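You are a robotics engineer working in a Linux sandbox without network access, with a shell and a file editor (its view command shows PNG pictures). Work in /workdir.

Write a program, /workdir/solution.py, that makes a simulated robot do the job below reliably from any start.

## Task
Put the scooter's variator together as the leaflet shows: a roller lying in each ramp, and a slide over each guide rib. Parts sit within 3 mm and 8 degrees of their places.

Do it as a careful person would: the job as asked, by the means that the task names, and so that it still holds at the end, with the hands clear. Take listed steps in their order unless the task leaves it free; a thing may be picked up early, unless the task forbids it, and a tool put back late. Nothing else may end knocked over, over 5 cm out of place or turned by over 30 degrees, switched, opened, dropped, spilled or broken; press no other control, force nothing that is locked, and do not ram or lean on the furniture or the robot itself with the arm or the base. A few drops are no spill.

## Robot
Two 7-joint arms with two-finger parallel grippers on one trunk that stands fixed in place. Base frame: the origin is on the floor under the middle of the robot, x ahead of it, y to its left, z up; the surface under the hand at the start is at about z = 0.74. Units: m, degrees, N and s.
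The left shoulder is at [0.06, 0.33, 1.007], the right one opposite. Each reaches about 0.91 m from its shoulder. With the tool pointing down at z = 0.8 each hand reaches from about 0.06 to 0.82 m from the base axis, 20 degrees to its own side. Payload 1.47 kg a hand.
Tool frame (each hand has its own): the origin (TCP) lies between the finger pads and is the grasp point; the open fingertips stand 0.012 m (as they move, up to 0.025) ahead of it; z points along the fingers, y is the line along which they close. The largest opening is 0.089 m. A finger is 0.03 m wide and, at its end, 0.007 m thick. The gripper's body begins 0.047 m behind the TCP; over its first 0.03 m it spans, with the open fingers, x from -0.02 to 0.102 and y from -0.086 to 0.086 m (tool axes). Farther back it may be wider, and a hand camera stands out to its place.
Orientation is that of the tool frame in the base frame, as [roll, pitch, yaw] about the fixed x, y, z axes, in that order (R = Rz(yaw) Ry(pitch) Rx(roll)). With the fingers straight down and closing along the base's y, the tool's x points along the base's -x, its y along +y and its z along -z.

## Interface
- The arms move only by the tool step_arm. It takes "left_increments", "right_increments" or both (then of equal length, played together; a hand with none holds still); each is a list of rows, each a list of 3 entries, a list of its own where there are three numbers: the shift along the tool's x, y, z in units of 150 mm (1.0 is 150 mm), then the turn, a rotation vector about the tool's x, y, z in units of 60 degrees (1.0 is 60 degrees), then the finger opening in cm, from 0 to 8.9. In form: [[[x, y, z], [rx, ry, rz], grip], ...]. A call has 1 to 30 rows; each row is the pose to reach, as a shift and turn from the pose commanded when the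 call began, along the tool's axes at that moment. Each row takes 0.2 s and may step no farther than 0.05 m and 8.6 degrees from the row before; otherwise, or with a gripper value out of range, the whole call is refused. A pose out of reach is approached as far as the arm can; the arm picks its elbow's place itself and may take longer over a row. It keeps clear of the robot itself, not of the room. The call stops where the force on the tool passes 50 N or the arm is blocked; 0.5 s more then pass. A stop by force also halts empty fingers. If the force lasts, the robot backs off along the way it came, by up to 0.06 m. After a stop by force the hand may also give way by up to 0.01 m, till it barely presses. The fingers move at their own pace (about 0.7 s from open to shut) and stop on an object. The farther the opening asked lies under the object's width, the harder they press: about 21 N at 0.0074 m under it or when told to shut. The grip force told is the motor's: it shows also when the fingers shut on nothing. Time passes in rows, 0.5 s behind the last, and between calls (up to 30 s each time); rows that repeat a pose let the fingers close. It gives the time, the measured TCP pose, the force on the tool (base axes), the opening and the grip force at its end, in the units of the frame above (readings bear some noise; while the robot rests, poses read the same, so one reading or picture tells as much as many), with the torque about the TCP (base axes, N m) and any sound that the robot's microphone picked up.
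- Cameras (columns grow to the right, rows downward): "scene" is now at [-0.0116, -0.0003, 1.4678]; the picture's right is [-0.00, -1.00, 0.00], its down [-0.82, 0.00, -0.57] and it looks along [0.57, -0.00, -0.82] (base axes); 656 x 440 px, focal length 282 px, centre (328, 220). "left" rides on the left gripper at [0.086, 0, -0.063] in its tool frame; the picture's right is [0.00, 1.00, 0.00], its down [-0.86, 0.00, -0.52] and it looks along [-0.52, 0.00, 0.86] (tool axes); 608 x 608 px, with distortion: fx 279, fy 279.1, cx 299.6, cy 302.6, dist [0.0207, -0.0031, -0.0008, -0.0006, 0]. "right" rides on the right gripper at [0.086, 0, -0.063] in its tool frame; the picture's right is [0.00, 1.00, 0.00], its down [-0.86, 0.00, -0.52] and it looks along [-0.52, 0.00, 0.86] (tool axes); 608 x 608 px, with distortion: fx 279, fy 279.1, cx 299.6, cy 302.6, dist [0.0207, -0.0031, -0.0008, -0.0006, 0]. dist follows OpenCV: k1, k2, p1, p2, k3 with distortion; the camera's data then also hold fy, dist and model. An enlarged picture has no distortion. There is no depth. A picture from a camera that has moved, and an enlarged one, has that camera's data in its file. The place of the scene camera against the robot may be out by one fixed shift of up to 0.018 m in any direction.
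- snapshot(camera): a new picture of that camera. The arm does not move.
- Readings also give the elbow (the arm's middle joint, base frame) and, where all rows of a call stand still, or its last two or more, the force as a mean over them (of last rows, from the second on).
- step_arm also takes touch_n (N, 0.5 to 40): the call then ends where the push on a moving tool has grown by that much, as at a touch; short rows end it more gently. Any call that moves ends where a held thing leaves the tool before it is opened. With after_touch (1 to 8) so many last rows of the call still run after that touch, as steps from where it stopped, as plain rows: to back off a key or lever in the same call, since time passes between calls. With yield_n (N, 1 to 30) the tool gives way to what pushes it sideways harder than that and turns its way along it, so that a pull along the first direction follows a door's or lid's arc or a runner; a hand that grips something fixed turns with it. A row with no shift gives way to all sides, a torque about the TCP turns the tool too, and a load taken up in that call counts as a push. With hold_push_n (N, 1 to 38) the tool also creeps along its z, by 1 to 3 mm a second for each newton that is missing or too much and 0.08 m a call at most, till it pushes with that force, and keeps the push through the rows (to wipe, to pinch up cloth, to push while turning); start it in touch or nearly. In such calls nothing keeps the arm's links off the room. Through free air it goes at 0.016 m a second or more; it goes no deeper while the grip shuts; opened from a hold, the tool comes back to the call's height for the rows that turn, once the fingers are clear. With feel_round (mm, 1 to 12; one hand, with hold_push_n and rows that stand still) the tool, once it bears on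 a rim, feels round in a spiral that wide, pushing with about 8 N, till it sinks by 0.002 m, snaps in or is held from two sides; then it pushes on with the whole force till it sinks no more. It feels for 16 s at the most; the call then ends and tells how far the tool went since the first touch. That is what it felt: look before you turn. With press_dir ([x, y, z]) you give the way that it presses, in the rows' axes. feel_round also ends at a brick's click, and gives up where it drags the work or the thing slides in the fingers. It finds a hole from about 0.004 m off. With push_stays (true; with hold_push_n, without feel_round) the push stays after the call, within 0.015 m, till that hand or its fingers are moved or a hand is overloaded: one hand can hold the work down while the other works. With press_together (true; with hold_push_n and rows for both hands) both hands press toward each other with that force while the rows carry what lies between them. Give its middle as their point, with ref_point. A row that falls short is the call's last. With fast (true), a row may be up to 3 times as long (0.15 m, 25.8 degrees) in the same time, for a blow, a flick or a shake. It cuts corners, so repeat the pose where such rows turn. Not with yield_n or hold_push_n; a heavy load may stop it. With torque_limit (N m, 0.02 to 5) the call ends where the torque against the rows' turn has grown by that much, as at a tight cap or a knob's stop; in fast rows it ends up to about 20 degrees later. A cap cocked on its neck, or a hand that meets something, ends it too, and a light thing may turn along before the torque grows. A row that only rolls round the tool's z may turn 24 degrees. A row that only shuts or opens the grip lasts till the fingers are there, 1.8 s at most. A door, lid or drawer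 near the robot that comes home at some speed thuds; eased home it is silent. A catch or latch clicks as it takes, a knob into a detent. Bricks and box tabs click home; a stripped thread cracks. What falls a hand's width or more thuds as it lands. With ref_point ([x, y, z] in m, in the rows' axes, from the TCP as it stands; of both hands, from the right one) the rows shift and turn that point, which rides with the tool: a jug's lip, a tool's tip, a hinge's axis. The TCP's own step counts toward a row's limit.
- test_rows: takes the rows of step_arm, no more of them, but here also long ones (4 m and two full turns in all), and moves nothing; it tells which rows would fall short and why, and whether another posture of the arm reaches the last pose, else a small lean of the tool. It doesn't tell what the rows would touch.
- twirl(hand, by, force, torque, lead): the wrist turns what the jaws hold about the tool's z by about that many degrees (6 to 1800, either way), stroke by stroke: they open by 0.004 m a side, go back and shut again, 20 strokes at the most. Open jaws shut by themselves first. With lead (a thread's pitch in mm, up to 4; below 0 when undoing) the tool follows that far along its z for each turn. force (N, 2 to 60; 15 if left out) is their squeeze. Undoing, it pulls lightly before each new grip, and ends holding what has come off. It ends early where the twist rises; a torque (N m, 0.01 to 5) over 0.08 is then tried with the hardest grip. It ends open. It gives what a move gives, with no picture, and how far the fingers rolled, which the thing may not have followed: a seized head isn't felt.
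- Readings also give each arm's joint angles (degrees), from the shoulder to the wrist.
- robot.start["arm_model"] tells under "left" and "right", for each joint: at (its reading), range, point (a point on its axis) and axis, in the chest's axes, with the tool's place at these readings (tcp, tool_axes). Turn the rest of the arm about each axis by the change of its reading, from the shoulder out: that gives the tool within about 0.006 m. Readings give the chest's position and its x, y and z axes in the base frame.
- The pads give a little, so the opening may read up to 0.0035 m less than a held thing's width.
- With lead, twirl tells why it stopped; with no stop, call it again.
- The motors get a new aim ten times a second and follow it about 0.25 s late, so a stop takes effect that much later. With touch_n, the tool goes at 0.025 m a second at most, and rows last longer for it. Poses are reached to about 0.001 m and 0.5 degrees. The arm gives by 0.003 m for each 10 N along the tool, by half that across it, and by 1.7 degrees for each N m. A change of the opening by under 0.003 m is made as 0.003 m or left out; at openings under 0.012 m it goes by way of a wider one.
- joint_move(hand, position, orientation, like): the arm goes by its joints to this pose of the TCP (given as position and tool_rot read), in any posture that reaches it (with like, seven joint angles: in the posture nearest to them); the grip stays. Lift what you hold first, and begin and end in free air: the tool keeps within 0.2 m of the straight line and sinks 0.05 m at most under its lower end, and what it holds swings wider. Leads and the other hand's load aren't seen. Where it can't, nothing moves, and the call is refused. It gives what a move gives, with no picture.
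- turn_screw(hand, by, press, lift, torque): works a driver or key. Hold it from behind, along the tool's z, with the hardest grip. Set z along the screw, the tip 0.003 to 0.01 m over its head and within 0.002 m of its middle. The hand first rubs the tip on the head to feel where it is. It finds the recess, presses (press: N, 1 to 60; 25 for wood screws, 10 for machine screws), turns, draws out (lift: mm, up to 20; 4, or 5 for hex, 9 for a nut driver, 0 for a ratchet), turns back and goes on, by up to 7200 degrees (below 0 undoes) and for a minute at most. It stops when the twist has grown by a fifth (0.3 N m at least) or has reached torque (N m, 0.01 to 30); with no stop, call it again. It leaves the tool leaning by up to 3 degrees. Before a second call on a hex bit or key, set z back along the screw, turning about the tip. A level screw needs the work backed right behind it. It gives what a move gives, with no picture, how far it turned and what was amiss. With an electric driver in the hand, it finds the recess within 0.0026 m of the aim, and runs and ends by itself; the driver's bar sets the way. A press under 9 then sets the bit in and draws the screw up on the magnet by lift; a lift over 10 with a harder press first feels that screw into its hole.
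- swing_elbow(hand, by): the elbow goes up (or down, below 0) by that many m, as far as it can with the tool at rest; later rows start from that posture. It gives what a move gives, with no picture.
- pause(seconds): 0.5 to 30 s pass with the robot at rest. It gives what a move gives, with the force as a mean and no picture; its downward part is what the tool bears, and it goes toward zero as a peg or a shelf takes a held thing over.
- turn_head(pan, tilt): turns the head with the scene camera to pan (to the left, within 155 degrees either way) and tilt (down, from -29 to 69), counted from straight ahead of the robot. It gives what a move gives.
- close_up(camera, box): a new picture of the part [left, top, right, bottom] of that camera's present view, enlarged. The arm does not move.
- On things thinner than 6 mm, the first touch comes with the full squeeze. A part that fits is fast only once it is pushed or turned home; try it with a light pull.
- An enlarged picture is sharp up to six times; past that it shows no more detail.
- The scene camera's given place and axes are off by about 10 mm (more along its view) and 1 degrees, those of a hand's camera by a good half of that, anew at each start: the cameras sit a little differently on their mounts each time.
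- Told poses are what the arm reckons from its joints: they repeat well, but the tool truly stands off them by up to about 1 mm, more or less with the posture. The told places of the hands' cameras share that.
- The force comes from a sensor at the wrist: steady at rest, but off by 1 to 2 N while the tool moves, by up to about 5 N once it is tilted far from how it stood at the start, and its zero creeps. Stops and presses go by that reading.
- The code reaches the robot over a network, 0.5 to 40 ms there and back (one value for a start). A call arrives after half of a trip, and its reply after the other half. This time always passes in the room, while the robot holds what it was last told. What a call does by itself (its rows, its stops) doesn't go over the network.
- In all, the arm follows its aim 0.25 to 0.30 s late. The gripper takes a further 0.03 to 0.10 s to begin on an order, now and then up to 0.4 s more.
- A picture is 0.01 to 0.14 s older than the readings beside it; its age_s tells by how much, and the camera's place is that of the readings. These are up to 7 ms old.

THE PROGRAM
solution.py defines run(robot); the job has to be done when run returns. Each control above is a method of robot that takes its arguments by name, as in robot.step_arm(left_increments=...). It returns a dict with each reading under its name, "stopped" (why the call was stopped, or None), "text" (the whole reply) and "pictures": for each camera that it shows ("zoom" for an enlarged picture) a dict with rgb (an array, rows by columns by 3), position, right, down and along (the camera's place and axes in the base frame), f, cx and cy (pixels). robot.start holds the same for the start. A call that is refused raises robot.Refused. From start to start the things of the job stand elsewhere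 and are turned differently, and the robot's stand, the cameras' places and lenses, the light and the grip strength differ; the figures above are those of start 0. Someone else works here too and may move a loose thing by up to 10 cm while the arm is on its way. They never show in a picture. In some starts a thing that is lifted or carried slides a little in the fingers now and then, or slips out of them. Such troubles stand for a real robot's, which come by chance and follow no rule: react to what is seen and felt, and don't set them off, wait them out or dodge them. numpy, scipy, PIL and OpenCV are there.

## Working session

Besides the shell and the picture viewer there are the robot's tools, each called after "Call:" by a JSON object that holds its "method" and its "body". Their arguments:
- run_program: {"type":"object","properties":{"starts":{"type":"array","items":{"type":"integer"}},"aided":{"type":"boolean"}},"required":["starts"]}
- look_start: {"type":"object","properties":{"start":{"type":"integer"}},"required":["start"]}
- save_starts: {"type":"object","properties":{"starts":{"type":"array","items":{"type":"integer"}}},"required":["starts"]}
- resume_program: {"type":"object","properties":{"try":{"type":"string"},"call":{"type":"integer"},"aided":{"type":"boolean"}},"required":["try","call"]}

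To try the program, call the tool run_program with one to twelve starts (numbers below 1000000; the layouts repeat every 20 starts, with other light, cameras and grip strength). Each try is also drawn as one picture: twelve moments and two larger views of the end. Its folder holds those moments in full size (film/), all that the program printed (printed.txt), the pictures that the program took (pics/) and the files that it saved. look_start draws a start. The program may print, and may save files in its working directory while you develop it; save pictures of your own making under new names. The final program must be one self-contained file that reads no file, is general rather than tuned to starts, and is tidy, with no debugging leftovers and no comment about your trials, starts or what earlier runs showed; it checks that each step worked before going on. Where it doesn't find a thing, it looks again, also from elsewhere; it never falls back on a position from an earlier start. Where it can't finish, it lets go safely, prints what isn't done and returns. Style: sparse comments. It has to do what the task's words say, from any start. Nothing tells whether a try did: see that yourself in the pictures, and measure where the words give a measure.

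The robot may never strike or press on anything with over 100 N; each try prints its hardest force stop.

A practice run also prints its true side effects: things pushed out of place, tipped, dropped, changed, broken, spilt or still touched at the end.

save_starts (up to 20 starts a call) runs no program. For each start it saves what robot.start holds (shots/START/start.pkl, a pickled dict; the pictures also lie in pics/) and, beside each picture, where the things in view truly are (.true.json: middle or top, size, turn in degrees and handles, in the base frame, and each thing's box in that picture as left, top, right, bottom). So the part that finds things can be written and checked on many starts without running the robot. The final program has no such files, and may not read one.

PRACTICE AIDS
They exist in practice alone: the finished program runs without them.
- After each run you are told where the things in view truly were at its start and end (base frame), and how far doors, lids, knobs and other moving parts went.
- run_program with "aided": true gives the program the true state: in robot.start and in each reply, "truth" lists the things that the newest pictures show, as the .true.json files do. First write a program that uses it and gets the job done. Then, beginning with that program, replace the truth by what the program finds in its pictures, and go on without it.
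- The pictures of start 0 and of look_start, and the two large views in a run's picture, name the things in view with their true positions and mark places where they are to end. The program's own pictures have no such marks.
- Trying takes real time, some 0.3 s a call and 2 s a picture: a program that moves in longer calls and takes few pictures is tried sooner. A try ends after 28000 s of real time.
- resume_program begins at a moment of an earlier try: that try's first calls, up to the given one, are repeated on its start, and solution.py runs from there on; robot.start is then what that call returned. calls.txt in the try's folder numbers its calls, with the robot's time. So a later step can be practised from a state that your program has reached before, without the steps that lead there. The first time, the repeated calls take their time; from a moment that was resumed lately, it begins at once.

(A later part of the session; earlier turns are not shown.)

Call:
{"method": "run_program", "body": {"starts": [0,2,3,6,9,12,14,15,17,18], "aided": true}}

```text
start 0: the program ran to its end; ended at 54 s after 41 calls; force stops 0; side effects: none; picture: runs/007_start0/film.png
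truly, at the start (base frame, m): green roller middle [0.532, 0.06, 0.749], turned -6.0 degrees; green roller middle [0.669, 0.274, 0.749], turned -115.0 degrees; green roller middle [0.585, 0.173, 0.758], turned 47.0 degrees; green roller middle [0.619, 0.124, 0.758], turned 41.0 degrees; green roller middle [0.581, 0.018, 0.757], turned -161.0 degrees; green roller middle [0.351, 0.247, 0.749], turned 28.0 degrees; steel sleeve middle [0.336, -0.249, 0.759], turned 44.0 degrees; ramp plate middle [0.613, -0.153, 0.757], turned 24.0 degrees; white slide middle [0.42, -0.067, 0.748], turned 49.0 degrees; white slide middle [0.431, 0.034, 0.748], turned -103.0 degrees; white slide middle [0.504, -0.203, 0.757], turned -155.0 degrees; roller board middle [0.52, 0.168, 0.746], turned -89.0 degrees; slide board middle [0.498, -0.236, 0.748], turned -84.0 degrees; orange plug middle [0.529, -0.418, 0.746], turned -90.0 degrees; orange lead middle [0.419, -0.442, 0.742]; orange plug middle [0.529, -0.466, 0.746], turned -90.0 degrees
truly, at the end (base frame, m): green roller middle [0.532, 0.06, 0.749], turned -6.0 degrees; green roller middle [0.669, 0.274, 0.749], turned -115.0 degrees; green roller middle [0.585, 0.173, 0.758], turned 47.0 degrees; green roller middle [0.619, 0.124, 0.758], turned 41.0 degrees; green roller middle [0.581, 0.018, 0.757], turned -161.0 degrees; green roller middle [0.351, 0.247, 0.749], turned 28.0 degrees; steel sleeve middle [0.336, -0.249, 0.759], turned 44.0 degrees; ramp plate middle [0.613, -0.153, 0.757], turned 24.0 degrees; white slide middle [0.42, -0.067, 0.748], turned 49.0 degrees; white slide middle [0.431, 0.034, 0.748], turned -103.0 degrees; white slide middle [0.504, -0.203, 0.757], turned -155.0 degrees; perished brown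 damper middle [0.417, 0.505, 0.753], turned -20.0 degrees; yellow lead middle [0.419, -0.558, 0.742]; dust cover middle [0.537, 0.705, 0.867], turned -90.0 degrees; sprocket carrier middle [0.537, 0.705, 0.836], turned -90.0 degrees; orange lead middle [0.419, -0.442, 0.742]
[531. -40. 780.]

start 2: the program ran to its end; ended at 54 s after 41 calls; force stops 0; side effects: none; picture: runs/007_start2/film.png
truly, at the start (base frame, m): green roller middle [0.584, 0.294, 0.758], turned -60.0 degrees; green roller middle [0.602, 0.31, 0.759], turned -153.0 degrees; green roller middle [0.637, 0.398, 0.749], turned 173.0 degrees; green roller middle [0.475, 0.103, 0.749], turned 66.0 degrees; green roller middle [0.483, 0.398, 0.749], turned 60.0 degrees; green roller middle [0.628, 0.216, 0.758], turned -59.0 degrees; steel sleeve middle [0.386, -0.089, 0.759], turned -9.0 degrees; ramp plate middle [0.641, -0.023, 0.757], turned -153.0 degrees; white slide middle [0.467, 0.158, 0.748], turned 165.0 degrees; white slide middle [0.516, -0.175, 0.757], turned 130.0 degrees; white slide middle [0.713, -0.175, 0.748], turned -113.0 degrees; roller board middle [0.537, 0.278, 0.746], turned -93.0 degrees; slide board middle [0.559, -0.171, 0.748], turned -80.0 degrees
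truly, at the end (base frame, m): green roller middle [0.584, 0.294, 0.758], turned -60.0 degrees; green roller middle [0.602, 0.31, 0.759], turned -153.0 degrees; green roller middle [0.637, 0.398, 0.749], turned 173.0 degrees; green roller middle [0.475, 0.103, 0.749], turned 66.0 degrees; green roller middle [0.483, 0.398, 0.749], turned 60.0 degrees; green roller middle [0.628, 0.216, 0.758], turned -59.0 degrees; steel sleeve middle [0.386, -0.089, 0.759], turned -9.0 degrees; ramp plate middle [0.641, -0.023, 0.757], turned -153.0 degrees; white slide middle [0.467, 0.158, 0.748], turned 165.0 degrees; white slide middle [0.516, -0.175, 0.757], turned 130.0 degrees; white slide middle [0.713, -0.175, 0.748], turned -113.0 degrees; perished brown damper middle [0.467, 0.605, 0.753], turned -20.0 degrees; yellow lead middle [0.469, -0.458, 0.742]; orange lead middle [0.469, -0.342, 0.742]; white plug middle [0.579, -0.55, 0.746], turned -90.0 degrees; dust cover middle [0.587, 0.805, 0.867], turned -90.0 degrees
[594.  47. 780.]

start 3: the program ran to its end; ended at 60 s after 45 calls; force stops 0; side effects: none; picture: runs/007_start3/film.png
truly, at the start (base frame, m): green roller middle [0.343, 0.005, 0.749], turned 124.0 degrees; green roller middle [0.5, -0.015, 0.757], turned 131.0 degrees; green roller middle [0.414, -0.011, 0.749], turned -158.0 degrees; green roller middle [0.326, 0.15, 0.749], turned -155.0 degrees; green roller middle [0.604, 0.136, 0.747], turned -69.0 degrees; green roller middle [0.654, -0.283, 0.749], turned -123.0 degrees; steel sleeve middle [0.564, 0.012, 0.759], turned -57.0 degrees; ramp plate middle [0.465, -0.408, 0.752], turned 34.0 degrees; white slide middle [0.339, -0.067, 0.748], turned -6.0 degrees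; white slide middle [0.331, -0.106, 0.748], turned 44.0 degrees; white slide middle [0.433, -0.063, 0.748], turned 157.0 degrees; roller board middle [0.492, 0.141, 0.746], turned -90.0 degrees; leaflet middle [0.745, 0.003, 0.873], turned -91.0 degrees; slide board middle [0.487, -0.285, 0.748], turned -90.0 degrees; yellow scrap tray middle [0.577, 0.405, 0.757], turned -90.0 degrees; perished brown damper middle [0.417, 0.455, 0.753], turned -20.0 degrees
truly, at the end (base frame, m): green roller middle [0.343, 0.005, 0.749], turned 124.0 degrees; green roller middle [0.5, -0.015, 0.757], turned 131.0 degrees; green roller middle [0.414, -0.011, 0.749], turned -158.0 degrees; green roller middle [0.326, 0.15, 0.749], turned -155.0 degrees; green roller middle [0.604, 0.136, 0.747], turned -69.0 degrees; green roller middle [0.654, -0.283, 0.749], turned -123.0 degrees; steel sleeve middle [0.564, 0.012, 0.759], turned -57.0 degrees; ramp plate middle [0.465, -0.408, 0.752], turned 34.0 degrees; white slide middle [0.339, -0.067, 0.748], turned -6.0 degrees; white slide middle [0.331, -0.106, 0.748], turned 44.0 degrees; white slide middle [0.433, -0.063, 0.748], turned 157.0 degrees; dust cover middle [0.537, 0.655, 0.867], turned -90.0 degrees; sprocket carrier middle [0.537, 0.655, 0.836], turned -90.0 degrees; yellow lead middle [0.419, -0.608, 0.742]; perished brown damper middle [0.417, 0.455, 0.753], turned -20.0 degrees; orange lead middle [0.419, -0.492, 0.742]
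[526.5 -89.5 780. ]

start 6: the program ran to its end; ended at 68 s after 47 calls; force stops 0; side effects: none; picture: runs/007_start6/film.png
truly, at the start (base frame, m): green roller middle [0.762, 0.294, 0.749], turned 74.0 degrees; green roller middle [0.498, 0.254, 0.758], turned 100.0 degrees; green roller middle [0.487, 0.036, 0.749], turned 11.0 degrees; green roller middle [0.506, -0.025, 0.749], turned -102.0 degrees; green roller middle [0.698, 0.303, 0.749], turned 139.0 degrees; green roller middle [0.604, 0.007, 0.757], turned -76.0 degrees; steel sleeve middle [0.459, -0.19, 0.752], turned -87.0 degrees; ramp plate middle [0.694, -0.013, 0.759], turned -17.0 degrees; white slide middle [0.56, -0.3, 0.748], turned -95.0 degrees; white slide middle [0.57, 0.059, 0.756], turned 120.0 degrees; white slide middle [0.529, 0.02, 0.748], turned -145.0 degrees; roller board middle [0.554, 0.279, 0.746], turned -78.0 degrees; orange lead middle [0.519, -0.342, 0.742]; slide board middle [0.607, -0.147, 0.748], turned -86.0 degrees; orange plug middle [0.629, -0.318, 0.746], turned -90.0 degrees; orange plug middle [0.629, -0.366, 0.746], turned -90.0 degrees
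truly, at the end (base frame, m): green roller middle [0.762, 0.294, 0.749], turned 74.0 degrees; green roller middle [0.498, 0.254, 0.758], turned 100.0 degrees; green roller middle [0.487, 0.036, 0.749], turned 11.0 degrees; green roller middle [0.506, -0.025, 0.749], turned -102.0 degrees; green roller middle [0.698, 0.303, 0.749], turned 139.0 degrees; green roller middle [0.604, 0.007, 0.757], turned -76.0 degrees; steel sleeve middle [0.459, -0.19, 0.752], turned -87.0 degrees; ramp plate middle [0.694, -0.013, 0.759], turned -17.0 degrees; white slide middle [0.56, -0.3, 0.748], turned -95.0 degrees; white slide middle [0.57, 0.059, 0.756], turned 120.0 degrees; white slide middle [0.529, 0.02, 0.748], turned -145.0 degrees; perished brown damper middle [0.517, 0.605, 0.753], turned -20.0 degrees; yellow lead middle [0.519, -0.458, 0.742]; orange lead middle [0.519, -0.342, 0.742]
[646.5  75.5 780. ]

start 9: the program ran to its end; ended at 61 s after 42 calls; force stops 0; side effects: none; picture: runs/007_start9/film.png
truly, at the start (base frame, m): green roller middle [0.496, 0.272, 0.758], turned 61.0 degrees; green roller middle [0.656, 0.316, 0.749], turned -113.0 degrees; green roller middle [0.438, 0.407, 0.758], turned 142.0 degrees; green roller middle [0.722, 0.424, 0.749], turned -164.0 degrees; green roller middle [0.484, 0.309, 0.758], turned -132.0 degrees; green roller middle [0.532, 0.231, 0.749], turned 152.0 degrees; steel sleeve middle [0.347, 0.108, 0.759], turned 144.0 degrees; ramp plate middle [0.59, -0.049, 0.76], turned 170.0 degrees; white slide middle [0.317, 0.159, 0.748], turned -158.0 degrees; white slide middle [0.435, 0.178, 0.748], turned 22.0 degrees; white slide middle [0.633, 0.151, 0.746], turned 0.0 degrees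; perished brown damper middle [0.417, 0.655, 0.753], turned -20.0 degrees; slide board middle [0.529, -0.127, 0.748], turned -71.0 degrees; roller board middle [0.465, 0.339, 0.746], turned -87.0 degrees; yellow scrap tray middle [0.577, 0.605, 0.757], turned -90.0 degrees; dust cover middle [0.537, 0.855, 0.867], turned -90.0 degrees
truly, at the end (base frame, m): green roller middle [0.496, 0.272, 0.758], turned 61.0 degrees; green roller middle [0.656, 0.316, 0.749], turned -113.0 degrees; green roller middle [0.438, 0.407, 0.758], turned 142.0 degrees; green roller middle [0.722, 0.424, 0.749], turned -164.0 degrees; green roller middle [0.484, 0.309, 0.758], turned -132.0 degrees; green roller middle [0.532, 0.231, 0.749], turned 152.0 degrees; steel sleeve middle [0.347, 0.108, 0.759], turned 144.0 degrees; ramp plate middle [0.59, -0.049, 0.76], turned 170.0 degrees; white slide middle [0.317, 0.159, 0.748], turned -158.0 degrees; white slide middle [0.435, 0.178, 0.748], turned 22.0 degrees; white slide middle [0.633, 0.151, 0.746], turned 0.0 degrees; perished brown damper middle [0.417, 0.655, 0.753], turned -20.0 degrees; yellow lead middle [0.419, -0.408, 0.742]; white plug middle [0.529, -0.5, 0.746], turned -90.0 degrees; yellow plug middle [0.529, -0.432, 0.746], turned -90.0 degrees; roller board middle [0.465, 0.339, 0.746], turned -87.0 degrees
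[544.5 102.5 780. ]

start 12: the program ran to its end; ended at 61 s after 43 calls; force stops 0; side effects: none; picture: runs/007_start12/film.png
truly, at the start (base frame, m): green roller middle [0.353, 0.004, 0.749], turned -162.0 degrees; green roller middle [0.636, 0.249, 0.749], turned 92.0 degrees; green roller middle [0.386, 0.118, 0.747], turned -24.0 degrees; green roller middle [0.294, 0.177, 0.749], turned -99.0 degrees; green roller middle [0.269, 0.114, 0.749], turned 21.0 degrees; green roller middle [0.355, -0.04, 0.749], turned 25.0 degrees; steel sleeve middle [0.512, -0.065, 0.767], turned 34.0 degrees; ramp plate middle [0.417, -0.329, 0.749], turned -132.0 degrees; white slide middle [0.374, 0.209, 0.757], turned -141.0 degrees; white slide middle [0.334, 0.085, 0.748], turned 102.0 degrees; white slide middle [0.301, -0.034, 0.748], turned 104.0 degrees; roller board middle [0.454, 0.211, 0.746], turned -89.0 degrees; slide board middle [0.449, -0.199, 0.748], turned -85.0 degrees; leaflet middle [0.712, -0.083, 0.873], turned -88.0 degrees; yellow scrap tray middle [0.527, 0.505, 0.757], turned -90.0 degrees; perished brown damper middle [0.367, 0.555, 0.753], turned -20.0 degrees
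truly, at the end (base frame, m): green roller middle [0.353, 0.004, 0.749], turned -162.0 degrees; green roller middle [0.636, 0.249, 0.749], turned 92.0 degrees; green roller middle [0.386, 0.118, 0.747], turned -24.0 degrees; green roller middle [0.294, 0.177, 0.749], turned -99.0 degrees; green roller middle [0.269, 0.114, 0.749], turned 21.0 degrees; green roller middle [0.355, -0.04, 0.749], turned 25.0 degrees; steel sleeve middle [0.512, -0.065, 0.767], turned 34.0 degrees; ramp plate middle [0.417, -0.329, 0.749], turned -132.0 degrees; white slide middle [0.374, 0.209, 0.757], turned -141.0 degrees; white slide middle [0.334, 0.085, 0.748], turned 102.0 degrees; white slide middle [0.301, -0.034, 0.748], turned 104.0 degrees; perished brown damper middle [0.367, 0.555, 0.753], turned -20.0 degrees; yellow lead middle [0.369, -0.508, 0.742]; dust cover middle [0.487, 0.755, 0.867], turned -90.0 degrees; sprocket carrier middle [0.487, 0.755, 0.836], turned -90.0 degrees; yellow plug middle [0.479, -0.532, 0.746], turned -90.0 degrees
[480.   5. 780.]

start 14: the program ran to its end; ended at 61 s after 45 calls; force stops 0; side effects: none; picture: runs/007_start14/film.png
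truly, at the start (base frame, m): green roller middle [0.604, 0.15, 0.757], turned 17.0 degrees; green roller middle [0.337, 0.332, 0.749], turned -163.0 degrees; green roller middle [0.368, 0.421, 0.749], turned 100.0 degrees; green roller middle [0.386, 0.057, 0.749], turned 18.0 degrees; green roller middle [0.609, 0.091, 0.757], turned -128.0 degrees; green roller middle [0.584, 0.376, 0.758], turned -151.0 degrees; steel sleeve middle [0.316, -0.09, 0.752], turned 92.0 degrees; ramp plate middle [0.592, -0.004, 0.758], turned -59.0 degrees; white slide middle [0.404, 0.099, 0.748], turned -179.0 degrees; white slide middle [0.492, -0.195, 0.748], turned -69.0 degrees; white slide middle [0.646, -0.093, 0.748], turned -130.0 degrees; slide board middle [0.471, -0.082, 0.748], turned -88.0 degrees; roller board middle [0.516, 0.316, 0.746], turned -92.0 degrees; orange plug middle [0.529, -0.268, 0.746], turned -90.0 degrees; orange lead middle [0.419, -0.292, 0.742]; orange plug middle [0.529, -0.316, 0.746], turned -90.0 degrees
truly, at the end (base frame, m): green roller middle [0.604, 0.15, 0.757], turned 17.0 degrees; green roller middle [0.337, 0.332, 0.749], turned -163.0 degrees; green roller middle [0.368, 0.421, 0.749], turned 100.0 degrees; green roller middle [0.386, 0.057, 0.749], turned 18.0 degrees; green roller middle [0.609, 0.091, 0.757], turned -128.0 degrees; green roller middle [0.584, 0.376, 0.758], turned -151.0 degrees; steel sleeve middle [0.316, -0.09, 0.752], turned 92.0 degrees; ramp plate middle [0.592, -0.004, 0.758], turned -59.0 degrees; white slide middle [0.404, 0.099, 0.748], turned -179.0 degrees; white slide middle [0.492, -0.195, 0.748], turned -69.0 degrees; white slide middle [0.646, -0.093, 0.748], turned -130.0 degrees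; perished brown damper middle [0.417, 0.655, 0.753], turned -20.0 degrees; yellow lead middle [0.419, -0.408, 0.742]; white plug middle [0.529, -0.5, 0.746], turned -90.0 degrees; yellow plug middle [0.529, -0.432, 0.746], turned -90.0 degrees; yellow scrap tray middle [0.577, 0.605, 0.757], turned -90.0 degrees
[564.  120.5 780. ]

start 15: the program ran to its end; ended at 53 s after 43 calls; force stops 0; side effects: none; picture: runs/007_start15/film.png
truly, at the start (base frame, m): green roller middle [0.557, 0.159, 0.749], turned 86.0 degrees; green roller middle [0.419, 0.097, 0.758], turned -108.0 degrees; green roller middle [0.486, -0.143, 0.749], turned -122.0 degrees; green roller middle [0.411, 0.078, 0.747], turned -168.0 degrees; green roller middle [0.291, 0.161, 0.749], turned 86.0 degrees; green roller middle [0.298, 0.018, 0.749], turned 49.0 degrees; steel sleeve middle [0.358, -0.102, 0.759], turned 20.0 degrees; ramp plate middle [0.424, -0.336, 0.753], turned -65.0 degrees; white slide middle [0.576, -0.003, 0.746], turned -76.0 degrees; white slide middle [0.356, -0.051, 0.748], turned -112.0 degrees; white slide middle [0.272, -0.168, 0.748], turned 176.0 degrees; roller board middle [0.437, 0.165, 0.746], turned -90.0 degrees; slide board middle [0.437, -0.235, 0.748], turned -90.0 degrees
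truly, at the end (base frame, m): green roller middle [0.557, 0.159, 0.749], turned 86.0 degrees; green roller middle [0.419, 0.097, 0.758], turned -108.0 degrees; green roller middle [0.486, -0.143, 0.749], turned -122.0 degrees; green roller middle [0.411, 0.078, 0.747], turned -168.0 degrees; green roller middle [0.291, 0.161, 0.749], turned 86.0 degrees; green roller middle [0.298, 0.018, 0.749], turned 49.0 degrees; steel sleeve middle [0.358, -0.102, 0.759], turned 20.0 degrees; ramp plate middle [0.424, -0.336, 0.753], turned -65.0 degrees; white slide middle [0.576, -0.003, 0.746], turned -76.0 degrees; white slide middle [0.356, -0.051, 0.748], turned -112.0 degrees; white slide middle [0.272, -0.168, 0.748], turned 176.0 degrees; dust cover middle [0.487, 0.705, 0.867], turned -90.0 degrees; perished brown damper middle [0.367, 0.505, 0.753], turned -20.0 degrees; yellow lead middle [0.369, -0.558, 0.742]; sprocket carrier middle [0.487, 0.705, 0.836], turned -90.0 degrees; orange lead middle [0.369, -0.442, 0.742]
[490.5 -50.5 780. ]

start 17: the program ran to its end; ended at 53 s after 39 calls; force stops 0; side effects: none; picture: runs/007_start17/film.png
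truly, at the start (base frame, m): green roller middle [0.527, 0.266, 0.749], turned -140.0 degrees; green roller middle [0.531, -0.006, 0.749], turned -18.0 degrees; green roller middle [0.271, 0.131, 0.749], turned 9.0 degrees; green roller middle [0.52, 0.16, 0.749], turned 17.0 degrees; green roller middle [0.388, 0.172, 0.758], turned 99.0 degrees; green roller middle [0.261, 0.022, 0.749], turned -16.0 degrees; steel sleeve middle [0.329, -0.046, 0.759], turned 118.0 degrees; ramp plate middle [0.391, -0.333, 0.754], turned 49.0 degrees; white slide middle [0.319, -0.105, 0.748], turned -127.0 degrees; white slide middle [0.266, -0.287, 0.748], turned -142.0 degrees; white slide middle [0.272, -0.058, 0.748], turned 59.0 degrees; slide board middle [0.418, -0.238, 0.748], turned -87.0 degrees; leaflet middle [0.662, 0.042, 0.873], turned -90.0 degrees; roller board middle [0.387, 0.165, 0.746], turned -90.0 degrees; orange plug middle [0.429, -0.418, 0.746], turned -90.0 degrees; yellow scrap tray middle [0.477, 0.455, 0.757], turned -90.0 degrees
truly, at the end (base frame, m): green roller middle [0.527, 0.266, 0.749], turned -140.0 degrees; green roller middle [0.531, -0.006, 0.749], turned -18.0 degrees; green roller middle [0.271, 0.131, 0.749], turned 9.0 degrees; green roller middle [0.52, 0.16, 0.749], turned 17.0 degrees; green roller middle [0.388, 0.172, 0.758], turned 99.0 degrees; green roller middle [0.261, 0.022, 0.749], turned -16.0 degrees; steel sleeve middle [0.329, -0.046, 0.759], turned 118.0 degrees; ramp plate middle [0.391, -0.333, 0.754], turned 49.0 degrees; white slide middle [0.319, -0.105, 0.748], turned -127.0 degrees; white slide middle [0.266, -0.287, 0.748], turned -142.0 degrees; white slide middle [0.272, -0.058, 0.748], turned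 59.0 degrees; dust cover middle [0.437, 0.705, 0.867], turned -90.0 degrees; sprocket carrier middle [0.437, 0.705, 0.836], turned -90.0 degrees; perished brown damper middle [0.317, 0.505, 0.753], turned -20.0 degrees; yellow lead middle [0.319, -0.558, 0.742]; orange lead middle [0.319, -0.442, 0.742]
[436.5 -47.5 780. ]
no reach -43.91560524456128 0 230 [  18.59  -58.4     0.    174.07   -0.01   64.32 -117.5 ]
no reach -119.26086799769016 15 230 [ -2.8  -64.8    0.   177.99  15.38  60.88 -70.37]
no reach -149.26086799769016 30 230 [ -42.67 -143.43    0.    196.32   31.7   114.1   -56.86]

start 18: the program ran to its end; ended at 59 s after 43 calls; force stops 0; side effects: none; picture: runs/007_start18/film.png
truly, at the start (base frame, m): green roller middle [0.704, 0.096, 0.749], turned -18.0 degrees; green roller middle [0.536, -0.09, 0.749], turned 171.0 degrees; green roller middle [0.502, 0.164, 0.758], turned 19.0 degrees; green roller middle [0.581, 0.308, 0.747], turned -37.0 degrees; green roller middle [0.419, 0.137, 0.749], turned 76.0 degrees; green roller middle [0.824, 0.193, 0.749], turned -120.0 degrees; steel sleeve middle [0.62, -0.15, 0.756], turned 156.0 degrees; ramp plate middle [0.623, -0.316, 0.758], turned -15.0 degrees; white slide middle [0.666, 0.049, 0.756], turned 39.0 degrees; white slide middle [0.472, -0.058, 0.748], turned -60.0 degrees; white slide middle [0.448, -0.361, 0.748], turned 148.0 degrees; slide board middle [0.581, -0.247, 0.748], turned -90.0 degrees; roller board middle [0.574, 0.204, 0.746], turned -111.0 degrees; orange lead middle [0.519, -0.442, 0.742]
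truly, at the end (base frame, m): green roller middle [0.704, 0.096, 0.749], turned -18.0 degrees; green roller middle [0.536, -0.09, 0.749], turned 171.0 degrees; green roller middle [0.502, 0.164, 0.758], turned 19.0 degrees; green roller middle [0.581, 0.308, 0.747], turned -37.0 degrees; green roller middle [0.419, 0.137, 0.749], turned 76.0 degrees; green roller middle [0.824, 0.193, 0.749], turned -120.0 degrees; steel sleeve middle [0.62, -0.15, 0.756], turned 156.0 degrees; ramp plate middle [0.623, -0.316, 0.758], turned -15.0 degrees; white slide middle [0.666, 0.049, 0.756], turned 39.0 degrees; white slide middle [0.472, -0.058, 0.748], turned -60.0 degrees; white slide middle [0.448, -0.361, 0.748], turned 148.0 degrees; perished brown damper middle [0.517, 0.505, 0.753], turned -20.0 degrees; yellow lead middle [0.519, -0.558, 0.742]; orange lead middle [0.519, -0.442, 0.742]; dust cover middle [0.637, 0.705, 0.867], turned -90.0 degrees; sprocket carrier middle [0.637, 0.705, 0.836], turned -90.0 degrees
[630.  -47.5 780. ]
```

```bash
cd /workdir && ls . dev runs shots | head -120 && cat dev/a_motion.py
```

```text
.:
dev
mont.py
pics
runs
shots
solution.py
start0

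dev:
a_motion.py
base0.py
e1.py
e2.py
e3.py
e4.py
e5.py
g1.py
g2.py
g3.py
g4.py
g5.py
g6.py
g7.py
g8.py
g9.py
geo.py
h.pkl
h2.pkl
x_log.py

runs:
002_start0
003_start0
004_start0
005_start0
006_start0
007_start0
007_start12
007_start14
007_start15
007_start17
007_start18
007_start2
007_start3
007_start6
007_start9

shots:
0
1
10
11
12
13
14
15
16
17
18
19
2
3
4
5
6
7
8
9
import cv2
import numpy as np
from scipy.spatial.transform import Rotation

# Lengths are in mm and angles in degrees.
EX, EY, EZ = np.eye(3)
DOWN = np.diag([-1.0, 1.0, -1.0])


class Trouble(Exception):
    pass


def vec(*values):
    return np.array(values, float)


def norm(v):
    return np.linalg.norm(v, axis=-1)


def unit(v):
    return v / np.maximum(norm(v), 1e-12)[..., None]


def wrap(angle, period=360):
    return (angle + period / 2) % period - period / 2


def heading(v):
    return np.degrees(np.arctan2(v[1], v[0]))


def angle_between(a, b):
    return np.degrees(np.arccos(np.clip(unit(a) @ unit(b), -1, 1)))


def turn(rotvec):
    return cv2.Rodrigues(np.radians(np.asarray(rotvec, float)))[0]


def turn_of(R):
    return Rotation.from_matrix(R).as_rotvec(degrees=True)


def swing(a, b):
    """The rotation vector of the shortest turn from direction a to direction b."""
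    return unit(np.cross(a, b)) * angle_between(a, b)


def hand_axes(yaw, tilt=0.0):
    """Fingers down, turned by yaw; a positive tilt raises the camera's side."""
    return turn(EZ * yaw) @ DOWN @ turn(EY * tilt)


class Pose:
    def __init__(self, R=None, p=(0, 0, 0)):
        self.R = np.eye(3) if R is None else R
        self.p = np.array(p, float)

    def __matmul__(self, other):
        return Pose(self.R @ other.R, self.R @ other.p + self.p)

    def __call__(self, points):
        return points @ self.R.T + self.p

    def local(self, points):
        return (points - self.p) @ self.R

    def inverse(self):
        return Pose(self.R.T, -self.p @ self.R)

    def shifted(self, by):
        return Pose(self.R, self.p + by)


class Chain:
    """One arm's joints, for telling beforehand which poses it reaches with the elbow up."""

    def __init__(self, model, chest):
        self.at = np.array(model["at"])
        self.range = np.array(model["range"])
        self.points = chest(1000 * np.array(model["point"]))
        self.axes = unit(np.array(model["axis"]) @ chest.R.T)
        self.tool = chest @ Pose(np.array(model["tool_axes"]).T, 1000 * np.array(model["tcp"]))
        self.shoulder = self.points[0]
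        self.rest = vec(0, 15, 0, 110, 0, 55, 0)
        self.rest_heading = heading(self.forward(self.rest)[0].p - self.shoulder)

    def forward(self, q):
        move, points, axes = Pose(), [], []
        for point, axis, change in zip(self.points, self.axes, q - self.at):
            points.append(move(point))
            axes.append(move.R @ axis)
            R = turn(axis * change)
            move = move @ Pose(R, point - R @ point)
        return move @ self.tool, np.array(points), np.array(axes)

    def solve(self, pose):
        q = self.rest.copy()
        q[0] = wrap(heading(pose.p - self.shoulder) - self.rest_heading) * np.sign(self.axes[0, 2])
        used = [0, 1, 3, 4, 5]
        for _ in range(25):
            tool, points, axes = self.forward(q)
            along = tool.R[:, 2]
            error = np.r_[(pose.p - tool.p) / 300, pose.R[:, 2] - along]
            if norm(error) < 2e-3:
                q[6] = turn_of(pose.R @ tool.R.T) @ axes[6]
                return q
            jacobian = np.c_[np.cross(axes, tool.p - points) / 300, np.cross(axes, along)][used]
            step = np.degrees(np.linalg.solve(jacobian @ jacobian.T + 1e-3 * np.eye(5), jacobian @ error))
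            q[used] += step * min(1, 25 / abs(step).max())
        return None

    def reaches(self, pose):
        q = self.solve(pose)
        if q is None or q[3] < 32 or q[5] < 8:
            return False
        spare = np.minimum(q - self.range[:, 0], self.range[:, 1] - q)
        return bool(spare.min() > 8 and spare[6] > 14)


class Arm:
    def __init__(self, robot, name):
        self.robot, self.name = robot, name
        start = robot.start
        chest = Pose(np.array(start["chest axes"]).T, 1000 * np.array(start["chest position"]))
        self.chain = Chain(start["arm_model"][name], chest)
        self.read(start)
        self.opening = min(89.0, self.gap + 0.2)

    def read(self, reply):
        name = self.name
        R = Rotation.from_euler("xyz", reply[name + "_tool_rot"], degrees=True).as_matrix()
        self.pose = Pose(R, 1000 * np.array(reply[name + "_position"]))
        self.joints = np.array(reply[name + "_joint angles"])
        self.force = np.array(reply[name + "_wrist_force"])
        self.gap = 1000 * reply[name + "_finger_gap"]
        self.squeeze = reply[name + "_finger_force"]
        self.reply = reply
        return reply["stopped"]

    def play(self, poses, **options):
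        """Run through poses, in as few calls as may be; gives the reason of a stop."""
        origin = self.pose
        while poses:
            rows = []
            for pose in poses[:30]:
                step = origin.inverse() @ pose
                rotvec = turn_of(step.R)
                if norm(rotvec) > 170:
                    break
                rows.append([(step.p / 150).tolist(), (rotvec / 60).tolist(), float(self.opening) / 10])
            stopped = self.read(self.robot.step_arm(**{self.name + "_increments": rows}, **options))
            if stopped:
                return stopped
            origin, poses = poses[len(rows) - 1], poses[len(rows):]
        return None

    def line(self, start, end, stride=40.0, roll_hint=0.0):
        """Poses along a straight line; the roll about the tool's z takes the way round nearest to the hint."""
        lean = swing(start.R[:, 2], end.R[:, 2])
        roll = turn_of((turn(lean) @ start.R).T @ end.R)[2]
        roll = roll_hint + wrap(roll - roll_hint)
        count = int(max(1, np.ceil(norm(end.p - start.p) / stride), np.ceil(np.hypot(norm(lean), roll) / 8.2)))
        return [Pose(turn(lean * t) @ start.R @ turn(EZ * roll * t), start.p + t * (end.p - start.p))
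                for t in np.arange(1, count + 1) / count]

    def roll_to(self, pose):
        q = self.chain.solve(pose)
        if q is None:
            return 0.0
        return (q[6] - self.joints[6]) * np.sign(self.chain.axes[6] @ self.chain.tool.R[:, 2])

    def move(self, pose, stride=40.0, rest=0, **options):
        return self.play(self.line(self.pose, pose, stride, self.roll_to(pose)) + [pose] * rest, **options)

    def set_opening(self, opening, rest=1):
        self.opening = opening
        return self.play([self.pose] * (1 + rest))
```

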